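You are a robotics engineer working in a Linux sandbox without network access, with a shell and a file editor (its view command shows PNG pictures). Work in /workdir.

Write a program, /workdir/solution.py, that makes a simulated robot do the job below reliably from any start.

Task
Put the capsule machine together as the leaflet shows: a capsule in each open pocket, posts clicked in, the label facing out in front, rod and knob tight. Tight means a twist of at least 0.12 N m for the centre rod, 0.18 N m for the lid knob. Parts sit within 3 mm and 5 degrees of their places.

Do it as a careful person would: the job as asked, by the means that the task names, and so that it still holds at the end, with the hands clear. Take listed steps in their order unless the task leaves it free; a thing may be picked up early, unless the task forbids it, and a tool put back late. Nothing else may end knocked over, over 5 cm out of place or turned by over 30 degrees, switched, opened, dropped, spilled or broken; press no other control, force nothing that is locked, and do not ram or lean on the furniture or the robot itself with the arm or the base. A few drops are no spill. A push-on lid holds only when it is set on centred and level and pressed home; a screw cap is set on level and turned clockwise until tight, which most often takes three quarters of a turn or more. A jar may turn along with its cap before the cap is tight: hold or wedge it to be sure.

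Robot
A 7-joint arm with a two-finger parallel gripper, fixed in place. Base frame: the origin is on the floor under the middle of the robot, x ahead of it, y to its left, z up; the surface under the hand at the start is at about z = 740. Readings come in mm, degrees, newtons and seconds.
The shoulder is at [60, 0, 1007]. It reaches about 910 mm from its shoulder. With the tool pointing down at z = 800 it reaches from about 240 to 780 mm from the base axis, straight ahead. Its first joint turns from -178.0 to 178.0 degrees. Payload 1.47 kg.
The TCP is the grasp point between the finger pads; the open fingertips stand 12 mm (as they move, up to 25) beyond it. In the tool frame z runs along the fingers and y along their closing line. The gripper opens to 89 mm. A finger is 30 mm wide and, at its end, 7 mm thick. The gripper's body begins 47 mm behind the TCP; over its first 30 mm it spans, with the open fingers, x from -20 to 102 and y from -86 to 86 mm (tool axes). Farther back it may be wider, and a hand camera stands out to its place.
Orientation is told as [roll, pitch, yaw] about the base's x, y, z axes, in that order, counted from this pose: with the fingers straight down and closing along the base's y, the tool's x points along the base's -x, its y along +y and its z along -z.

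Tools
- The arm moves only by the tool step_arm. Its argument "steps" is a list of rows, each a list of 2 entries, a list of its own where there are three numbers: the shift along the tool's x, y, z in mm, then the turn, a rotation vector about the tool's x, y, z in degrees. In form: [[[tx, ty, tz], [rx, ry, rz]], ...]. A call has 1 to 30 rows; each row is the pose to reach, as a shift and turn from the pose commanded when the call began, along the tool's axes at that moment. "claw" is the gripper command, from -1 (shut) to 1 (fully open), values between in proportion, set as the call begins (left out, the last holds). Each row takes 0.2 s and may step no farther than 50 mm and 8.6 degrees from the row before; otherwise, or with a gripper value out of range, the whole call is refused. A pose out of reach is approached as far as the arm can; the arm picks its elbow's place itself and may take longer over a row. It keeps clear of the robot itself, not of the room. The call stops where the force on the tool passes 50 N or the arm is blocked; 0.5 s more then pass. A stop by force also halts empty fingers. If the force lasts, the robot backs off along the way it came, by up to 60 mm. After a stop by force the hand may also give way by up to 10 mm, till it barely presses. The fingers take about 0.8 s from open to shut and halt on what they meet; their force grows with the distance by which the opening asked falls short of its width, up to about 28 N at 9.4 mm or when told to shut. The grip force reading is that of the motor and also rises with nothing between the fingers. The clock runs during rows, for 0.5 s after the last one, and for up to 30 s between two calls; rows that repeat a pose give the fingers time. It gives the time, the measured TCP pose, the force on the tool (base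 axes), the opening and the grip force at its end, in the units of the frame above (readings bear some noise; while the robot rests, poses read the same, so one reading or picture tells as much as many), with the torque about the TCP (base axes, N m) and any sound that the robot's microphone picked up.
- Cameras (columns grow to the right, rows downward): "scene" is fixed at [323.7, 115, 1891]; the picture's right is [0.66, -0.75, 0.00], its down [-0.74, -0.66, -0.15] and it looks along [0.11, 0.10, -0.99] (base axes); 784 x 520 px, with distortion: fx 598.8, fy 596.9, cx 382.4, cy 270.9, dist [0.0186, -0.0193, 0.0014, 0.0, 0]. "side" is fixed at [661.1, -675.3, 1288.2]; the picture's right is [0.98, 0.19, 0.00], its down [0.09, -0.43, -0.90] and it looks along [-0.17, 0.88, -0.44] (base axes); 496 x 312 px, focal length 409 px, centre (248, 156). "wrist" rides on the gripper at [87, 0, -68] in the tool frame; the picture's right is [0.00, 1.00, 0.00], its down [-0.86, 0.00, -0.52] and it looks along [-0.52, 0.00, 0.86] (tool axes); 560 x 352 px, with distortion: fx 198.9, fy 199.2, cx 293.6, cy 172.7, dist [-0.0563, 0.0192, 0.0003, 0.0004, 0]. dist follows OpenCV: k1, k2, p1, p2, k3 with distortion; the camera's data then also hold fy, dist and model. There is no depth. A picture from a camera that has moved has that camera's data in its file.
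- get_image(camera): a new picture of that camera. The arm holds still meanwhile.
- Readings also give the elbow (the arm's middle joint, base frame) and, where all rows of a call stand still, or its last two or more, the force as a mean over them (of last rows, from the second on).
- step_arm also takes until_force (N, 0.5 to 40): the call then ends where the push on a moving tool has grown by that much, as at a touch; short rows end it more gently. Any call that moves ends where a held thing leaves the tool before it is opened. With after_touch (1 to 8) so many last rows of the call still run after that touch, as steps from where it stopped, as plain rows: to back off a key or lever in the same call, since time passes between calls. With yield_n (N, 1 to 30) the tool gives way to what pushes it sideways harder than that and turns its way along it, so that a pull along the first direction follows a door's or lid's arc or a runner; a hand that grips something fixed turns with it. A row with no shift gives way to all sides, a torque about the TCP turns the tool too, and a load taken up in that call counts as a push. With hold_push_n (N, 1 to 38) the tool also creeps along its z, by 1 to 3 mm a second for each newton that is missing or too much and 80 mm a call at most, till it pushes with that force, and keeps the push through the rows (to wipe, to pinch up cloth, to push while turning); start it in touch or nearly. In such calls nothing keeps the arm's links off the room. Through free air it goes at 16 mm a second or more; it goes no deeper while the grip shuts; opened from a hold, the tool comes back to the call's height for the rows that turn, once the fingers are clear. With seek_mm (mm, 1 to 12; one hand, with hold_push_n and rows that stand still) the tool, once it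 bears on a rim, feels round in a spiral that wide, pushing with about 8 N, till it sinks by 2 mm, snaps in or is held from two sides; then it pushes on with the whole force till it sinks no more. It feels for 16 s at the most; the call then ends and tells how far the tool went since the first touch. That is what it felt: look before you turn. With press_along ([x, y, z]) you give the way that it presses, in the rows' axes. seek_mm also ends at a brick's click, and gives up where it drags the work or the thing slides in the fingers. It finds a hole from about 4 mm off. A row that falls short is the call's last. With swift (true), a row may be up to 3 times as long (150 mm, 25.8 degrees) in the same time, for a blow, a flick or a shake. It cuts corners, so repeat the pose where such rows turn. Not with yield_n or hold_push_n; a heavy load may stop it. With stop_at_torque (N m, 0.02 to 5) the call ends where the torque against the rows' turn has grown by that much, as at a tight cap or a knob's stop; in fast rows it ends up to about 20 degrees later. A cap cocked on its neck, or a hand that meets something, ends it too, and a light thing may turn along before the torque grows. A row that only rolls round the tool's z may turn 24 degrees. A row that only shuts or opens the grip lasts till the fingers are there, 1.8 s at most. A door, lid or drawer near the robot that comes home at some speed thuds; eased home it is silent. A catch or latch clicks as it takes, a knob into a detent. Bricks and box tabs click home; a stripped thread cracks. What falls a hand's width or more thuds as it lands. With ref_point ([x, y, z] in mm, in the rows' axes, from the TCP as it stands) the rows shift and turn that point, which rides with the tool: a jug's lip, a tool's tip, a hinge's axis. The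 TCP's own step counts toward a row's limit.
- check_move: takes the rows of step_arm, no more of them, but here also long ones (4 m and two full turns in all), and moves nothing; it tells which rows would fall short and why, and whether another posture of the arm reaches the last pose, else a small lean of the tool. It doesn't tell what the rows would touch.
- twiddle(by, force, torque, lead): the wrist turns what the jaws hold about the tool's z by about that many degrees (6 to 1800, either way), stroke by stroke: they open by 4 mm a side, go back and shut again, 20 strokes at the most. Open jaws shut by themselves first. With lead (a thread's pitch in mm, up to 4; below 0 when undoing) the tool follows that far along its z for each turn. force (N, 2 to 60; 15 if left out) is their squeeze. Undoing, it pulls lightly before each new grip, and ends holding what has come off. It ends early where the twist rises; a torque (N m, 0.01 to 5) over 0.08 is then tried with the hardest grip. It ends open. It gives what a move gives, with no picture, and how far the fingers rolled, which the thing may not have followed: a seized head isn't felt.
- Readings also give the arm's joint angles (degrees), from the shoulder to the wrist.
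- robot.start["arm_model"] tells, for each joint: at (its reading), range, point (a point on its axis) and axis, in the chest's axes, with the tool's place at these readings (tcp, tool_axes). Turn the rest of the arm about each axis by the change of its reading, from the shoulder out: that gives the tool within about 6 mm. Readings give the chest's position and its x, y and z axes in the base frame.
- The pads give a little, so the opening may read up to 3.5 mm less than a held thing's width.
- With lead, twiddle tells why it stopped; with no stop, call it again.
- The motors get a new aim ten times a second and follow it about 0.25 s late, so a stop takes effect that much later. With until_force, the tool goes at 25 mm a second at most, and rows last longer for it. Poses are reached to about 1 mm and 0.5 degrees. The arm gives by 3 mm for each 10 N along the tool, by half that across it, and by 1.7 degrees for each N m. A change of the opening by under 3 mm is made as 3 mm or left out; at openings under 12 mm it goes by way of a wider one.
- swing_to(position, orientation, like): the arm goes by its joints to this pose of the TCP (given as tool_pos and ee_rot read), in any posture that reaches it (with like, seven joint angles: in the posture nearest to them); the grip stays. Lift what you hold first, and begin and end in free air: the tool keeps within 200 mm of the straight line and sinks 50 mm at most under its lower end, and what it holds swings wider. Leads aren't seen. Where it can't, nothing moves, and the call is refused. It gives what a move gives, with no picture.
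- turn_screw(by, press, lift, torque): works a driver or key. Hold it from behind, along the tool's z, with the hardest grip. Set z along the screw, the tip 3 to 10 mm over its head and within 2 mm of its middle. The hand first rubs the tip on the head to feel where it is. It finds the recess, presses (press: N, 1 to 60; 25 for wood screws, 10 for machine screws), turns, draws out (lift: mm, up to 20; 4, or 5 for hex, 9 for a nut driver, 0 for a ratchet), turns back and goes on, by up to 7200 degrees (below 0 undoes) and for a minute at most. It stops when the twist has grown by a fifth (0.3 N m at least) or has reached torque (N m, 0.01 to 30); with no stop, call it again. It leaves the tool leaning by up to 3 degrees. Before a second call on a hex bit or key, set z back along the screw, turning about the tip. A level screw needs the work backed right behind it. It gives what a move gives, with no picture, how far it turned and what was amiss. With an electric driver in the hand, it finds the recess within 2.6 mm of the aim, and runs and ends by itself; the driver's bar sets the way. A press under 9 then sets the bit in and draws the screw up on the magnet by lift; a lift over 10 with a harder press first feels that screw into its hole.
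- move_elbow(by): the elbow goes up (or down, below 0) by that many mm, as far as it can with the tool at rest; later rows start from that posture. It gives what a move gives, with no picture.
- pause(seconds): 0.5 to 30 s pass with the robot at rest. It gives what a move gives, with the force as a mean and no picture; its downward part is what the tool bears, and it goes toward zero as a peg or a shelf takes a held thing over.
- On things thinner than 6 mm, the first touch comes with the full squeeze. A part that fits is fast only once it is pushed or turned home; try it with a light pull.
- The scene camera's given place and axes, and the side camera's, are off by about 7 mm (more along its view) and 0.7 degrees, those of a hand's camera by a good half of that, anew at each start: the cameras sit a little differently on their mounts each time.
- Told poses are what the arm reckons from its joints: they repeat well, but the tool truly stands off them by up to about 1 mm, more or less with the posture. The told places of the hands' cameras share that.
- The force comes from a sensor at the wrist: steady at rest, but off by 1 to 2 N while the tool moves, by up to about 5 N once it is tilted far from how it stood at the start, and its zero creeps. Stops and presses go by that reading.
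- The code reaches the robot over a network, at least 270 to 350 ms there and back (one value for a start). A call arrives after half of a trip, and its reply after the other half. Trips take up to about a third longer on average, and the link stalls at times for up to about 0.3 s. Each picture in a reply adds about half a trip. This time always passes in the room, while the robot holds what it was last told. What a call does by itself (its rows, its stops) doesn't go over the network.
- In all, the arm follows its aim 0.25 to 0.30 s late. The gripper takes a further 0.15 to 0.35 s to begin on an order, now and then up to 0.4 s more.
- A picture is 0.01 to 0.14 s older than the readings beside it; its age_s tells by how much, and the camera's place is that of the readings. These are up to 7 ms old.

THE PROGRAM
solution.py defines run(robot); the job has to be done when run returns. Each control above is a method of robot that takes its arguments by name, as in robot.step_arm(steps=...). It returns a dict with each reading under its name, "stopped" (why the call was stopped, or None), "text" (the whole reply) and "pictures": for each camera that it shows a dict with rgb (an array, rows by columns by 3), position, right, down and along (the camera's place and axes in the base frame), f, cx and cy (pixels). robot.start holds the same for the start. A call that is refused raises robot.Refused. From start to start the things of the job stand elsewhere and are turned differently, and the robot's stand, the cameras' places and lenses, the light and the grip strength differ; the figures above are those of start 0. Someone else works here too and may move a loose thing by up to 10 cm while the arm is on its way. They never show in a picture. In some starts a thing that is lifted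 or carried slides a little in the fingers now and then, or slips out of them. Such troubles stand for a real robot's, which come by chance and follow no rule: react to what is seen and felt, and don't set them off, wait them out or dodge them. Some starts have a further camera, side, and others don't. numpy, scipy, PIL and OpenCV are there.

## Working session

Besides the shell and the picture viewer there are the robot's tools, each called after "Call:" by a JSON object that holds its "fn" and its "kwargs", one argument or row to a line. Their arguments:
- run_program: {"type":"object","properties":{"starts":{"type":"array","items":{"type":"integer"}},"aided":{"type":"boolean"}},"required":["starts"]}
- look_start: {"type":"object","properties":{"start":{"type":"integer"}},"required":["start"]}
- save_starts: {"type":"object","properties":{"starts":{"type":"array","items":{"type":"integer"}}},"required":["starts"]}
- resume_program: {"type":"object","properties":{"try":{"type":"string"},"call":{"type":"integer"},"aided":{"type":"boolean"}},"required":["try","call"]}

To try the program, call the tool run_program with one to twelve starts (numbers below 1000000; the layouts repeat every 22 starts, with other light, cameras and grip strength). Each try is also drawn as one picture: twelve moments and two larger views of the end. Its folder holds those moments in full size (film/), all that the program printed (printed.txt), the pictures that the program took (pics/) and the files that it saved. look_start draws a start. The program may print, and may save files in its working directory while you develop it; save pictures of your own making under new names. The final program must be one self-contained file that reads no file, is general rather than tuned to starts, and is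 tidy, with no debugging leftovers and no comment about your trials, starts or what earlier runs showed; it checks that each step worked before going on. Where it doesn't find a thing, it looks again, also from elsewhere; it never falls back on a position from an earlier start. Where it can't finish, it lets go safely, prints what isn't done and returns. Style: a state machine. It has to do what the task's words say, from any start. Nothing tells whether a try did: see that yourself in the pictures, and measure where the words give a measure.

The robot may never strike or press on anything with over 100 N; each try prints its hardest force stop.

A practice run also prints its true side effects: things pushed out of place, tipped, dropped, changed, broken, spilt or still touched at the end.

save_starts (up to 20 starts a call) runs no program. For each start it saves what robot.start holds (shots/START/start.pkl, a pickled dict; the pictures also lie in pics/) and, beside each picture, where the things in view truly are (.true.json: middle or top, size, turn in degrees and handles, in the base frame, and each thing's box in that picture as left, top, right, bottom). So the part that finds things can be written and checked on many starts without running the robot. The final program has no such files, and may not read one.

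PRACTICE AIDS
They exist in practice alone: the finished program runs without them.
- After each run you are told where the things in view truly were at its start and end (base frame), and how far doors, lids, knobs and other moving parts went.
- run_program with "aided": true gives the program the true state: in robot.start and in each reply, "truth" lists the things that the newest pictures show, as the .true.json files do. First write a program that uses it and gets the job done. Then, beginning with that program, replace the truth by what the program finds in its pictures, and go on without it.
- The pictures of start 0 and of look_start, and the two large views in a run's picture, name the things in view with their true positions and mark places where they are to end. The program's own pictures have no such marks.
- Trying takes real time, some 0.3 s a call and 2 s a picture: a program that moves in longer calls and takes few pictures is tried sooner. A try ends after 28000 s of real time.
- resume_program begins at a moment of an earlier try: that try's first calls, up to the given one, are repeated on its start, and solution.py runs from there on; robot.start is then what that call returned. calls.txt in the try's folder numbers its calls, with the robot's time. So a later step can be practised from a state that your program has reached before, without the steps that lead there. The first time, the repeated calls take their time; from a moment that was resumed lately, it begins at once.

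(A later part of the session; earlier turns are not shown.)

Call:
{"fn": "run_program", "kwargs": {
  "starts": [221,222,223,224,225,226,227,228,229,230,232,233]
}}

```text
start 221: the program ran to its end; ended at 1464 s after 601 calls; force stops 0; side effects: none; picture: runs/047_start221/film.png
truly, at the start (base frame, mm): machine body middle [513.0, 302.0, 790.0], turned -139.0 degrees; coin drawer middle [407.0, 143.0, 777.0], turned -94.0 degrees; coin mechanism middle [599.0, 41.0, 769.0], turned -41.0 degrees; deck plate middle [398.0, 473.0, 754.0], turned -67.0 degrees; capsule wheel middle [303.0, 275.0, 755.0], turned -43.0 degrees; brush plate middle [666.0, 181.0, 763.0], turned -113.0 degrees; toy capsule middle [568.0, -29.0, 756.0], turned -46.0 degrees; toy capsule middle [693.0, -64.0, 756.0], turned 109.0 degrees; toy capsule middle [644.0, -22.0, 756.0], turned -75.0 degrees; plain pane middle [220.0, 649.0, 797.0], turned 51.0 degrees; plain pane middle [250.0, 625.0, 797.0], turned 51.0 degrees; plain pane middle [279.0, 601.0, 797.0], turned 51.0 degrees; front pane middle [309.0, 577.0, 797.0], turned 51.0 degrees; machine lid middle [839.0, 103.0, 753.0], turned 145.0 degrees; corner post middle [148.0, 553.0, 806.0], turned -39.0 degrees; corner post middle [190.0, 519.0, 806.0], turned -39.0 degrees
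truly, at the end (base frame, mm): machine body middle [513.0, 302.0, 790.0], turned -139.0 degrees; coin drawer middle [531.0, 330.0, 788.0], turned -139.0 degrees; coin mechanism middle [485.0, 379.0, 811.0], turned -139.0 degrees; deck plate middle [514.0, 299.0, 848.0], turned -139.0 degrees; capsule wheel middle [514.0, 299.0, 854.0], turned -49.0 degrees; brush plate middle [485.0, 274.0, 858.0], turned -139.0 degrees; toy capsule middle [541.0, 323.0, 855.0], turned -2.0 degrees; toy capsule middle [538.0, 272.0, 855.0], turned 90.0 degrees; toy capsule middle [490.0, 326.0, 855.0], turned 25.0 degrees; plain pane middle [568.0, 347.0, 889.0], turned -49.0 degrees; plain pane middle [561.0, 247.0, 890.0], turned 41.0 degrees; plain pane middle [461.0, 254.0, 890.0], turned -49.0 degrees; front pane middle [468.0, 354.0, 889.0], turned -139.0 degrees; machine lid middle [515.0, 301.0, 946.0], turned -139.0 degrees; corner post middle [507.0, 200.0, 884.0], turned -49.0 degrees; corner post middle [414.0, 307.0, 884.0], turned -49.0 degrees
centre rod: tight at 0.18 N m
post 2: it slipped out of the fingers
post 4: it slipped out of the fingers
plain pane 1: it slipped out of the fingers
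lid knob: tight at 0.27 N m
The capsule machine is assembled.

start 222: the program ran to its end; ended at 1286 s after 519 calls; force stops 0; side effects: none; picture: runs/047_start222/film.png
truly, at the start (base frame, mm): machine body middle [577.0, 207.0, 790.0], turned 20.0 degrees; coin drawer middle [444.0, 101.0, 777.0], turned 22.0 degrees; coin mechanism middle [710.0, -182.0, 769.0], turned -154.0 degrees; deck plate middle [500.0, 404.0, 754.0], turned -39.0 degrees; capsule wheel middle [329.0, 242.0, 755.0], turned -46.0 degrees; brush plate middle [732.0, 277.0, 755.0], turned 60.0 degrees; toy capsule middle [678.0, -13.0, 756.0], turned -53.0 degrees; toy capsule middle [797.0, -121.0, 756.0], turned 58.0 degrees; toy capsule middle [626.0, -70.0, 756.0], turned -41.0 degrees; plain pane middle [251.0, 528.0, 797.0], turned 58.0 degrees; plain pane middle [283.0, 508.0, 797.0], turned 58.0 degrees; plain pane middle [316.0, 488.0, 797.0], turned 58.0 degrees; front pane middle [348.0, 468.0, 797.0], turned 58.0 degrees; machine lid middle [829.0, 31.0, 753.0], turned 136.0 degrees; corner post middle [191.0, 423.0, 806.0], turned -32.0 degrees; corner post middle [238.0, 394.0, 806.0], turned -32.0 degrees
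truly, at the end (base frame, mm): machine body middle [577.0, 206.0, 790.0], turned 21.0 degrees; coin drawer middle [551.0, 186.0, 788.0], turned 20.0 degrees; coin mechanism middle [576.0, 125.0, 811.0], turned 20.0 degrees; deck plate middle [576.0, 208.0, 848.0], turned 20.0 degrees; capsule wheel middle [575.0, 207.0, 854.0], turned -70.0 degrees; brush plate middle [612.0, 221.0, 858.0], turned 21.0 degrees; toy capsule middle [542.0, 195.0, 855.0], turned -33.0 degrees; toy capsule middle [563.0, 242.0, 855.0], turned -176.0 degrees; toy capsule middle [588.0, 173.0, 855.0], turned 39.0 degrees; plain pane middle [509.0, 183.0, 889.0], turned 111.0 degrees; plain pane middle [550.0, 275.0, 889.0], turned 20.0 degrees; plain pane middle [643.0, 233.0, 889.0], turned 111.0 degrees; front pane middle [601.0, 143.0, 889.0], turned 21.0 degrees; machine lid middle [576.0, 208.0, 946.0], turned -160.0 degrees; corner post middle [618.0, 300.0, 884.0], turned -70.0 degrees; corner post middle [667.0, 167.0, 884.0], turned -70.0 degrees
centre rod: tight at 0.18 N m
lid knob: tight at 0.31 N m
The capsule machine is assembled.

start 223: the program ran to its end; ended at 1599 s after 683 calls; force stops 0; side effects: none; picture: runs/047_start223/film.png
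truly, at the start (base frame, mm): machine body middle [493.0, 281.0, 790.0], turned -45.0 degrees; coin drawer middle [596.0, 131.0, 777.0], turned -124.0 degrees; coin mechanism middle [444.0, 112.0, 769.0], turned 21.0 degrees; deck plate middle [332.0, 402.0, 754.0], turned -31.0 degrees; capsule wheel middle [350.0, 192.0, 755.0], turned 53.0 degrees; brush plate middle [712.0, 301.0, 758.0], turned -163.0 degrees; toy capsule middle [602.0, -66.0, 756.0], turned -71.0 degrees; toy capsule middle [784.0, -12.0, 756.0], turned 16.0 degrees; toy capsule middle [690.0, -18.0, 756.0], turned 37.0 degrees; plain pane middle [238.0, 626.0, 797.0], turned 43.0 degrees; plain pane middle [264.0, 598.0, 797.0], turned 43.0 degrees; plain pane middle [290.0, 571.0, 797.0], turned 43.0 degrees; front pane middle [316.0, 543.0, 797.0], turned 43.0 degrees; machine lid middle [831.0, 169.0, 753.0], turned -128.0 degrees; corner post middle [154.0, 541.0, 806.0], turned -47.0 degrees; corner post middle [191.0, 501.0, 806.0], turned -47.0 degrees
truly, at the end (base frame, mm): machine body middle [493.0, 281.0, 790.0], turned -45.0 degrees; coin drawer middle [463.0, 297.0, 788.0], turned 135.0 degrees; coin mechanism middle [419.0, 249.0, 811.0], turned -45.0 degrees; deck plate middle [495.0, 283.0, 848.0], turned -45.0 degrees; capsule wheel middle [496.0, 283.0, 854.0], turned -135.0 degrees; brush plate middle [522.0, 256.0, 858.0], turned -45.0 degrees; toy capsule middle [470.0, 259.0, 855.0], turned -42.0 degrees; toy capsule middle [470.0, 310.0, 855.0], turned 0.0 degrees; toy capsule middle [521.0, 309.0, 855.0], turned 81.0 degrees; plain pane middle [445.0, 334.0, 889.0], turned 45.0 degrees; plain pane middle [544.0, 334.0, 889.0], turned -45.0 degrees; plain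 pane middle [546.0, 233.0, 889.0], turned 45.0 degrees; front pane middle [445.0, 233.0, 889.0], turned -45.0 degrees; machine lid middle [495.0, 283.0, 946.0], turned -45.0 degrees; corner post middle [595.0, 283.0, 884.0], turned -45.0 degrees; corner post middle [495.0, 182.0, 884.0], turned -45.0 degrees
deck plate: it does not go in
deck plate: it does not go in
deck plate: it was put down for a new grip
deck plate: it does not go in
centre rod: tight at 0.20 N m
lid knob: tight at 0.27 N m
The capsule machine is assembled.

start 224: the program ran to its end; ended at 1566 s after 626 calls; force stops 0; side effects: none; picture: runs/047_start224/film.png
truly, at the start (base frame, mm): machine body middle [396.0, -98.0, 790.0], turned -172.0 degrees; coin drawer middle [356.0, -253.0, 777.0], turned 145.0 degrees; coin mechanism middle [412.0, -350.0, 769.0], turned -109.0 degrees; deck plate middle [586.0, 28.0, 754.0], turned -89.0 degrees; capsule wheel middle [412.0, 96.0, 755.0], turned -93.0 degrees; brush plate middle [576.0, -264.0, 758.0], turned -69.0 degrees; toy capsule middle [343.0, -398.0, 756.0], turned -112.0 degrees; toy capsule middle [431.0, -498.0, 756.0], turned -104.0 degrees; toy capsule middle [500.0, -431.0, 756.0], turned -152.0 degrees; plain pane middle [555.0, 327.0, 797.0], turned 2.0 degrees; plain pane middle [556.0, 289.0, 797.0], turned 2.0 degrees; plain pane middle [558.0, 251.0, 797.0], turned 2.0 degrees; front pane middle [559.0, 213.0, 797.0], turned 2.0 degrees; machine lid middle [690.0, -483.0, 753.0], turned -45.0 degrees; corner post middle [435.0, 319.0, 806.0], turned -88.0 degrees; corner post middle [437.0, 264.0, 806.0], turned -88.0 degrees
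truly, at the end (base frame, mm): machine body middle [396.0, -97.0, 790.0], turned -172.0 degrees; coin drawer middle [427.0, -84.0, 788.0], turned -172.0 degrees; coin mechanism middle [415.0, -18.0, 811.0], turned -172.0 degrees; deck plate middle [396.0, -100.0, 848.0], turned -172.0 degrees; capsule wheel middle [396.0, -99.0, 854.0], turned -82.0 degrees; brush plate middle [359.0, -105.0, 858.0], turned -172.0 degrees; toy capsule middle [400.0, -135.0, 855.0], turned -104.0 degrees; toy capsule middle [432.0, -94.0, 855.0], turned -36.0 degrees; toy capsule middle [391.0, -63.0, 855.0], turned -39.0 degrees; plain pane middle [467.0, -91.0, 889.0], turned -82.0 degrees; plain pane middle [406.0, -170.0, 889.0], turned 8.0 degrees; plain pane middle [326.0, -109.0, 889.0], turned -82.0 degrees; front pane middle [386.0, -29.0, 890.0], turned -172.0 degrees; machine lid middle [395.0, -101.0, 946.0], turned -172.0 degrees; corner post middle [335.0, -180.0, 884.0], turned -82.0 degrees; corner post middle [316.0, -39.0, 884.0], turned -82.0 degrees
centre rod: tight at 0.20 N m
post 1: it slipped out of the fingers
plain pane 1: it slipped out of the fingers
lid knob: it slipped out of the fingers
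lid knob: tight at 0.31 N m
The capsule machine is assembled.

start 225: the program ran to its end; ended at 1394 s after 583 calls; force stops 0; side effects: none; picture: runs/047_start225/film.png
truly, at the start (base frame, mm): machine body middle [491.0, -182.0, 790.0], turned -5.0 degrees; coin drawer middle [357.0, -321.0, 777.0], turned -103.0 degrees; coin mechanism middle [357.0, -601.0, 769.0], turned 159.0 degrees; deck plate middle [419.0, 14.0, 754.0], turned 120.0 degrees; capsule wheel middle [318.0, -153.0, 755.0], turned 6.0 degrees; brush plate middle [477.0, -343.0, 760.0], turned -118.0 degrees; toy capsule middle [324.0, -471.0, 756.0], turned -71.0 degrees; toy capsule middle [295.0, -406.0, 756.0], turned -75.0 degrees; toy capsule middle [393.0, -459.0, 756.0], turned -100.0 degrees; plain pane middle [563.0, 286.0, 797.0], turned 7.0 degrees; plain pane middle [567.0, 249.0, 797.0], turned 7.0 degrees; plain pane middle [572.0, 211.0, 797.0], turned 7.0 degrees; front pane middle [577.0, 173.0, 797.0], turned 7.0 degrees; machine lid middle [547.0, -518.0, 753.0], turned -17.0 degrees; corner post middle [444.0, 267.0, 806.0], turned -83.0 degrees; corner post middle [451.0, 213.0, 806.0], turned -83.0 degrees
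truly, at the end (base frame, mm): machine body middle [491.0, -182.0, 790.0], turned -5.0 degrees; coin drawer middle [459.0, -189.0, 788.0], turned -5.0 degrees; coin mechanism middle [455.0, -256.0, 811.0], turned -5.0 degrees; deck plate middle [491.0, -179.0, 848.0], turned -5.0 degrees; capsule wheel middle [491.0, -179.0, 854.0], turned 85.0 degrees; brush plate middle [529.0, -182.0, 858.0], turned -5.0 degrees; toy capsule middle [489.0, -215.0, 855.0], turned -123.0 degrees; toy capsule middle [457.0, -176.0, 855.0], turned -20.0 degrees; toy capsule middle [495.0, -143.0, 855.0], turned -105.0 degrees; plain pane middle [421.0, -174.0, 889.0], turned -95.0 degrees; plain pane middle [498.0, -109.0, 889.0], turned -5.0 degrees; plain pane middle [563.0, -186.0, 889.0], turned -95.0 degrees; front pane middle [486.0, -250.0, 889.0], turned -5.0 degrees; machine lid middle [493.0, -179.0, 946.0], turned -5.0 degrees; corner post middle [568.0, -115.0, 884.0], turned -95.0 degrees; corner post middle [556.0, -256.0, 884.0], turned -95.0 degrees
capsule wheel: it slipped out of the fingers
centre rod: tight at 0.20 N m
plain pane 1: it slipped out of the fingers
lid knob: tight at 0.26 N m
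The capsule machine is assembled.

start 226: the program ran to its end; ended at 1358 s after 532 calls; force stops 0; side effects: none; picture: runs/047_start226/film.png
truly, at the start (base frame, mm): machine body middle [461.0, -263.0, 790.0], turned -80.0 degrees; coin drawer middle [611.0, -354.0, 777.0], turned 172.0 degrees; coin mechanism middle [311.0, -193.0, 769.0], turned 45.0 degrees; deck plate middle [568.0, -50.0, 754.0], turned -98.0 degrees; capsule wheel middle [390.0, -76.0, 755.0], turned -93.0 degrees; brush plate middle [497.0, -506.0, 761.0], turned -141.0 degrees; toy capsule middle [387.0, -636.0, 756.0], turned -99.0 degrees; toy capsule middle [301.0, -666.0, 756.0], turned -86.0 degrees; toy capsule middle [317.0, -574.0, 756.0], turned -80.0 degrees; plain pane middle [527.0, 176.0, 797.0], turned -2.0 degrees; plain pane middle [526.0, 138.0, 797.0], turned -2.0 degrees; plain pane middle [524.0, 100.0, 797.0], turned -2.0 degrees; front pane middle [523.0, 62.0, 797.0], turned -2.0 degrees; machine lid middle [532.0, -702.0, 753.0], turned -83.0 degrees; corner post middle [407.0, 176.0, 806.0], turned -92.0 degrees; corner post middle [405.0, 121.0, 806.0], turned -92.0 degrees
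truly, at the end (base frame, mm): machine body middle [461.0, -263.0, 790.0], turned -80.0 degrees; coin drawer middle [447.0, -234.0, 788.0], turned 100.0 degrees; coin mechanism middle [382.0, -248.0, 811.0], turned -80.0 degrees; deck plate middle [464.0, -262.0, 848.0], turned -80.0 degrees; capsule wheel middle [464.0, -262.0, 854.0], turned -80.0 degrees; brush plate middle [471.0, -299.0, 858.0], turned -80.0 degrees; toy capsule middle [499.0, -256.0, 855.0], turned -179.0 degrees; toy capsule middle [458.0, -228.0, 855.0], turned -91.0 degrees; toy capsule middle [429.0, -269.0, 855.0], turned -39.0 degrees; plain pane middle [452.0, -193.0, 889.0], turned 10.0 degrees; plain pane middle [534.0, -251.0, 890.0], turned -80.0 degrees; plain pane middle [477.0, -333.0, 889.0], turned 10.0 degrees; front pane middle [394.0, -276.0, 889.0], turned -79.0 degrees; machine lid middle [465.0, -264.0, 946.0], turned -80.0 degrees; corner post middle [546.0, -320.0, 884.0], turned -80.0 degrees; corner post middle [407.0, -346.0, 884.0], turned -170.0 degrees
centre rod: tight at 0.20 N m
lid knob: tight at 0.30 N m
The capsule machine is assembled.

start 227: the program ran to its end; ended at 1918 s after 789 calls; force stops 0; side effects: none; picture: runs/047_start227/film.png
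truly, at the start (base frame, mm): machine body middle [513.0, -267.0, 790.0], turned -91.0 degrees; coin drawer middle [342.0, -314.0, 777.0], turned 48.0 degrees; coin mechanism middle [437.0, -485.0, 769.0], turned 176.0 degrees; deck plate middle [592.0, -86.0, 754.0], turned 174.0 degrees; capsule wheel middle [349.0, -89.0, 755.0], turned 177.0 degrees; brush plate middle [695.0, -232.0, 755.0], turned -168.0 degrees; toy capsule middle [312.0, -537.0, 756.0], turned -60.0 degrees; toy capsule middle [409.0, -623.0, 756.0], turned -33.0 degrees; toy capsule middle [386.0, -546.0, 756.0], turned -102.0 degrees; plain pane middle [613.0, 190.0, 797.0], turned 12.0 degrees; plain pane middle [621.0, 153.0, 797.0], turned 12.0 degrees; plain pane middle [629.0, 116.0, 797.0], turned 12.0 degrees; front pane middle [636.0, 79.0, 797.0], turned 12.0 degrees; machine lid middle [593.0, -612.0, 753.0], turned 18.0 degrees; corner post middle [497.0, 162.0, 806.0], turned -78.0 degrees; corner post middle [508.0, 108.0, 806.0], turned -78.0 degrees
truly, at the end (base frame, mm): machine body middle [513.0, -267.0, 790.0], turned -91.0 degrees; coin drawer middle [506.0, -235.0, 788.0], turned 88.0 degrees; coin mechanism middle [438.0, -235.0, 811.0], turned -91.0 degrees; deck plate middle [516.0, -267.0, 848.0], turned -92.0 degrees; capsule wheel middle [516.0, -268.0, 854.0], turned 178.0 degrees; brush plate middle [515.0, -305.0, 858.0], turned -92.0 degrees; toy capsule middle [553.0, -269.0, 855.0], turned 13.0 degrees; toy capsule middle [518.0, -233.0, 855.0], turned -65.0 degrees; toy capsule middle [481.0, -267.0, 855.0], turned -74.0 degrees; plain pane middle [517.0, -197.0, 890.0], turned -1.0 degrees; plain pane middle [587.0, -270.0, 889.0], turned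 -91.0 degrees; plain pane middle [515.0, -339.0, 889.0], turned -1.0 degrees; front pane middle [445.0, -264.0, 890.0], turned -91.0 degrees; machine lid middle [631.0, -663.0, 753.0], turned 18.0 degrees; corner post middle [585.0, -340.0, 884.0], turned -91.0 degrees; corner post middle [443.0, -336.0, 884.0], turned -92.0 degrees
centre rod: tight at 0.20 N m
plain pane 2: it does not show in its place
lid: the fingers shut to 0.0 mm instead of 38 mm
lid: there is no way to grip it
lid: there is no way to grip it
lid: there is no way to grip it
lid: there is no way to grip it
lid: there is no way to grip it
lid: there is no way to grip it
lid: there is no way to grip it
lid: there is no way to grip it
lid: there is no way to grip it
lid: there is no way to grip it
lid: there is no way to grip it
lid: there is no way to grip it
lid: there is no way to grip it
lid: there is no way to grip it
lid: there is no way to grip it
lid: there is no way to grip it
lid: there is no way to grip it
lid: there is no way to grip it
lid: there is no way to grip it
lid: there is no way to grip it
lid: there is no way to grip it
lid: there is no way to grip it
lid: there is no way to grip it
lid: there is no way to grip it
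Not done: lid, lid knob

start 228: the program ran to its end; ended at 1402 s after 576 calls; force stops 0; side effects: none; picture: runs/047_start228/film.png
truly, at the start (base frame, mm): machine body middle [552.0, 287.0, 790.0], turned -132.0 degrees; coin drawer middle [452.0, 170.0, 777.0], turned 117.0 degrees; coin mechanism middle [570.0, 98.0, 769.0], turned -57.0 degrees; deck plate middle [431.0, 462.0, 754.0], turned -145.0 degrees; capsule wheel middle [310.0, 319.0, 755.0], turned 122.0 degrees; brush plate middle [373.0, 106.0, 755.0], turned 52.0 degrees; toy capsule middle [546.0, 29.0, 756.0], turned -25.0 degrees; toy capsule middle [647.0, -94.0, 756.0], turned -47.0 degrees; toy capsule middle [666.0, -26.0, 756.0], turned -67.0 degrees; plain pane middle [256.0, 619.0, 797.0], turned 31.0 degrees; plain pane middle [276.0, 586.0, 797.0], turned 31.0 degrees; plain pane middle [295.0, 554.0, 797.0], turned 31.0 degrees; front pane middle [315.0, 521.0, 797.0], turned 31.0 degrees; machine lid middle [864.0, 63.0, 753.0], turned 93.0 degrees; corner post middle [155.0, 554.0, 806.0], turned -59.0 degrees; corner post middle [184.0, 507.0, 806.0], turned -59.0 degrees
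truly, at the end (base frame, mm): machine body middle [552.0, 287.0, 790.0], turned -132.0 degrees; coin drawer middle [567.0, 316.0, 788.0], turned -132.0 degrees; coin mechanism middle [516.0, 360.0, 811.0], turned -132.0 degrees; deck plate middle [553.0, 285.0, 848.0], turned -132.0 degrees; capsule wheel middle [553.0, 284.0, 854.0], turned 138.0 degrees; brush plate middle [527.0, 256.0, 858.0], turned -132.0 degrees; toy capsule middle [528.0, 309.0, 855.0], turned 98.0 degrees; toy capsule middle [578.0, 311.0, 855.0], turned 16.0 degrees; toy capsule middle [581.0, 260.0, 855.0], turned -79.0 degrees; plain pane middle [601.0, 338.0, 890.0], turned -42.0 degrees; plain pane middle [607.0, 238.0, 889.0], turned 48.0 degrees; plain pane middle [505.0, 233.0, 889.0], turned -42.0 degrees; front pane middle [501.0, 333.0, 889.0], turned -132.0 degrees; machine lid middle [555.0, 285.0, 946.0], turned 48.0 degrees; corner post middle [559.0, 185.0, 884.0], turned -132.0 degrees; corner post middle [453.0, 280.0, 884.0], turned -132.0 degrees
deck plate: the fingers shut to 0.0 mm instead of 20 mm
centre rod: tight at 0.23 N m
plain pane 3: it does not show in its place
lid knob: tight at 0.36 N m
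The capsule machine is assembled.

start 229: the program ran to its end; ended at 1430 s after 595 calls; force stops 0; side effects: none; picture: runs/047_start229/film.png
truly, at the start (base frame, mm): machine body middle [530.0, -111.0, 790.0], turned -85.0 degrees; coin drawer middle [373.0, -209.0, 777.0], turned -118.0 degrees; coin mechanism middle [419.0, -321.0, 769.0], turned 124.0 degrees; deck plate middle [645.0, 90.0, 754.0], turned 90.0 degrees; capsule wheel middle [378.0, 69.0, 755.0], turned 5.0 degrees; brush plate middle [642.0, -360.0, 755.0], turned -44.0 degrees; toy capsule middle [341.0, -378.0, 756.0], turned 85.0 degrees; toy capsule middle [500.0, -347.0, 756.0], turned -98.0 degrees; toy capsule middle [398.0, -396.0, 756.0], turned -86.0 degrees; plain pane middle [592.0, 327.0, 797.0], turned -9.0 degrees; plain pane middle [586.0, 290.0, 797.0], turned -9.0 degrees; plain pane middle [580.0, 252.0, 797.0], turned -9.0 degrees; front pane middle [574.0, 215.0, 797.0], turned -9.0 degrees; machine lid middle [570.0, -573.0, 753.0], turned 35.0 degrees; corner post middle [473.0, 343.0, 806.0], turned -99.0 degrees; corner post middle [464.0, 289.0, 806.0], turned -99.0 degrees
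truly, at the end (base frame, mm): machine body middle [530.0, -111.0, 790.0], turned -85.0 degrees; coin drawer middle [519.0, -82.0, 788.0], turned -85.0 degrees; coin mechanism middle [451.0, -88.0, 811.0], turned -85.0 degrees; deck plate middle [533.0, -112.0, 848.0], turned -85.0 degrees; capsule wheel middle [533.0, -112.0, 854.0], turned 5.0 degrees; toy capsule middle [530.0, -75.0, 855.0], turned 59.0 degrees; toy capsule middle [568.0, -108.0, 855.0], turned -48.0 degrees; toy capsule middle [497.0, -114.0, 855.0], turned -179.0 degrees; plain pane middle [527.0, -40.0, 890.0], turned 5.0 degrees; plain pane middle [604.0, -105.0, 889.0], turned -85.0 degrees; plain pane middle [538.0, -182.0, 890.0], turned 5.0 degrees; front pane middle [463.0, -116.0, 890.0], turned -85.0 degrees; machine lid middle [532.0, -111.0, 946.0], turned 95.0 degrees; corner post middle [610.0, -175.0, 884.0], turned -175.0 degrees; corner post middle [468.0, -188.0, 884.0], turned -85.0 degrees; corner post middle [597.0, -34.0, 884.0], turned -176.0 degrees
capsule 3: the fingers shut to 0.0 mm instead of 29.5 mm
centre rod: tight at 0.18 N m
post 3: it slipped out of the fingers
lid knob: tight at 0.30 N m
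The capsule machine is assembled.

start 230: the program ran to its end; ended at 1323 s after 547 calls; force stops 0; side effects: none; picture: runs/047_start230/film.png
truly, at the start (base frame, mm): machine body middle [486.0, -201.0, 790.0], turned -93.0 degrees; coin drawer middle [352.0, -352.0, 777.0], turned 96.0 degrees; coin mechanism middle [309.0, -163.0, 769.0], turned 176.0 degrees; deck plate middle [585.0, -19.0, 754.0], turned -81.0 degrees; capsule wheel middle [394.0, -19.0, 755.0], turned -160.0 degrees; brush plate middle [478.0, -346.0, 762.0], turned -116.0 degrees; toy capsule middle [335.0, -514.0, 756.0], turned 129.0 degrees; toy capsule middle [439.0, -614.0, 756.0], turned -60.0 degrees; toy capsule middle [454.0, -529.0, 756.0], turned 6.0 degrees; plain pane middle [617.0, 212.0, 797.0], turned -6.0 degrees; plain pane middle [613.0, 174.0, 797.0], turned -6.0 degrees; plain pane middle [609.0, 136.0, 797.0], turned -6.0 degrees; front pane middle [605.0, 98.0, 797.0], turned -6.0 degrees; machine lid middle [654.0, -553.0, 753.0], turned 9.0 degrees; corner post middle [497.0, 220.0, 806.0], turned -96.0 degrees; corner post middle [491.0, 166.0, 806.0], turned -96.0 degrees
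truly, at the end (base frame, mm): machine body middle [486.0, -201.0, 790.0], turned -93.0 degrees; coin drawer middle [478.0, -168.0, 788.0], turned 88.0 degrees; coin mechanism middle [412.0, -168.0, 811.0], turned -93.0 degrees; capsule wheel middle [490.0, -201.0, 854.0], turned 177.0 degrees; brush plate middle [488.0, -239.0, 858.0], turned -93.0 degrees; toy capsule middle [525.0, -205.0, 855.0], turned -155.0 degrees; toy capsule middle [492.0, -166.0, 855.0], turned -62.0 degrees; toy capsule middle [454.0, -201.0, 855.0], turned 33.0 degrees; plain pane middle [492.0, -130.0, 889.0], turned -3.0 degrees; plain pane middle [560.0, -204.0, 889.0], turned -93.0 degrees; plain pane middle [485.0, -272.0, 889.0], turned -3.0 degrees; front pane middle [418.0, -197.0, 889.0], turned -93.0 degrees; machine lid middle [489.0, -201.0, 946.0], turned 87.0 degrees; corner post middle [557.0, -275.0, 884.0], turned -92.0 degrees; corner post middle [415.0, -269.0, 884.0], turned -93.0 degrees; corner post middle [563.0, -133.0, 884.0], turned -93.0 degrees
centre rod: tight at 0.20 N m
lid knob: tight at 0.29 N m
The capsule machine is assembled.

start 232: the program ran to its end; ended at 1341 s after 559 calls; force stops 0; side effects: none; picture: runs/047_start232/film.png
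truly, at the start (base frame, mm): machine body middle [503.0, 262.0, 790.0], turned -47.0 degrees; coin drawer middle [665.0, 338.0, 777.0], turned -43.0 degrees; coin mechanism middle [564.0, 106.0, 769.0], turned -124.0 degrees; deck plate middle [466.0, 475.0, 754.0], turned -122.0 degrees; capsule wheel middle [310.0, 345.0, 755.0], turned 113.0 degrees; brush plate middle [390.0, 134.0, 755.0], turned 51.0 degrees; toy capsule middle [605.0, -24.0, 756.0], turned -42.0 degrees; toy capsule middle [636.0, -124.0, 756.0], turned -69.0 degrees; toy capsule middle [681.0, -27.0, 756.0], turned -73.0 degrees; plain pane middle [273.0, 649.0, 797.0], turned 35.0 degrees; plain pane middle [295.0, 618.0, 797.0], turned 35.0 degrees; plain pane middle [317.0, 587.0, 797.0], turned 35.0 degrees; front pane middle [338.0, 555.0, 797.0], turned 35.0 degrees; machine lid middle [845.0, 90.0, 753.0], turned 57.0 degrees; corner post middle [177.0, 577.0, 806.0], turned -55.0 degrees; corner post middle [209.0, 532.0, 806.0], turned -55.0 degrees
truly, at the end (base frame, mm): machine body middle [503.0, 262.0, 790.0], turned -47.0 degrees; coin drawer middle [475.0, 279.0, 788.0], turned -47.0 degrees; coin mechanism middle [428.0, 231.0, 811.0], turned -46.0 degrees; deck plate middle [505.0, 264.0, 848.0], turned -47.0 degrees; capsule wheel middle [504.0, 264.0, 854.0], turned 133.0 degrees; brush plate middle [531.0, 236.0, 858.0], turned -47.0 degrees; toy capsule middle [532.0, 289.0, 855.0], turned 16.0 degrees; toy capsule middle [479.0, 240.0, 855.0], turned -25.0 degrees; toy capsule middle [480.0, 291.0, 855.0], turned -122.0 degrees; plain pane middle [456.0, 316.0, 889.0], turned 43.0 degrees; plain pane middle [557.0, 313.0, 889.0], turned -47.0 degrees; plain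 pane middle [554.0, 212.0, 890.0], turned 43.0 degrees; front pane middle [454.0, 215.0, 889.0], turned -47.0 degrees; machine lid middle [506.0, 265.0, 946.0], turned 133.0 degrees; corner post middle [606.0, 261.0, 884.0], turned -47.0 degrees; corner post middle [502.0, 164.0, 884.0], turned -46.0 degrees
deck plate: it does not go in
centre rod: tight at 0.21 N m
lid knob: tight at 0.31 N m
The capsule machine is assembled.

start 233: the program ran to its end; ended at 1354 s after 530 calls; force stops 0; side effects: none; picture: runs/047_start233/film.png
truly, at the start (base frame, mm): machine body middle [500.0, -149.0, 790.0], turned -176.0 degrees; coin drawer middle [304.0, -182.0, 777.0], turned 76.0 degrees; coin mechanism middle [381.0, -282.0, 769.0], turned 9.0 degrees; deck plate middle [561.0, 28.0, 754.0], turned -95.0 degrees; capsule wheel middle [364.0, 21.0, 755.0], turned -98.0 degrees; brush plate middle [566.0, -265.0, 755.0], turned -95.0 degrees; toy capsule middle [266.0, -439.0, 756.0], turned -174.0 degrees; toy capsule middle [389.0, -516.0, 756.0], turned -87.0 degrees; toy capsule middle [296.0, -378.0, 756.0], turned -85.0 degrees; plain pane middle [540.0, 285.0, 797.0], turned 13.0 degrees; plain pane middle [549.0, 248.0, 797.0], turned 13.0 degrees; plain pane middle [557.0, 211.0, 797.0], turned 13.0 degrees; front pane middle [565.0, 174.0, 797.0], turned 13.0 degrees; machine lid middle [549.0, -588.0, 753.0], turned -169.0 degrees; corner post middle [424.0, 255.0, 806.0], turned -77.0 degrees; corner post middle [436.0, 201.0, 806.0], turned -77.0 degrees
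truly, at the end (base frame, mm): machine body middle [500.0, -149.0, 790.0], turned -176.0 degrees; coin drawer middle [531.0, -138.0, 788.0], turned -176.0 degrees; coin mechanism middle [525.0, -72.0, 811.0], turned -176.0 degrees; deck plate middle [499.0, -153.0, 848.0], turned -176.0 degrees; capsule wheel middle [499.0, -153.0, 854.0], turned -86.0 degrees; brush plate middle [462.0, -155.0, 858.0], turned -176.0 degrees; toy capsule middle [497.0, -117.0, 855.0], turned -34.0 degrees; toy capsule middle [501.0, -188.0, 855.0], turned -82.0 degrees; toy capsule middle [535.0, -150.0, 855.0], turned -21.0 degrees; plain pane middle [571.0, -146.0, 889.0], turned -86.0 degrees; plain pane middle [505.0, -223.0, 889.0], turned 4.0 degrees; plain pane middle [429.0, -157.0, 890.0], turned -86.0 degrees; front pane middle [494.0, -81.0, 889.0], turned -176.0 degrees; machine lid middle [501.0, -153.0, 946.0], turned -176.0 degrees; corner post middle [434.0, -228.0, 884.0], turned -86.0 degrees; corner post middle [424.0, -86.0, 884.0], turned -86.0 degrees
centre rod: tight at 0.19 N m
lid knob: tight at 0.27 N m
The capsule machine is assembled.
```

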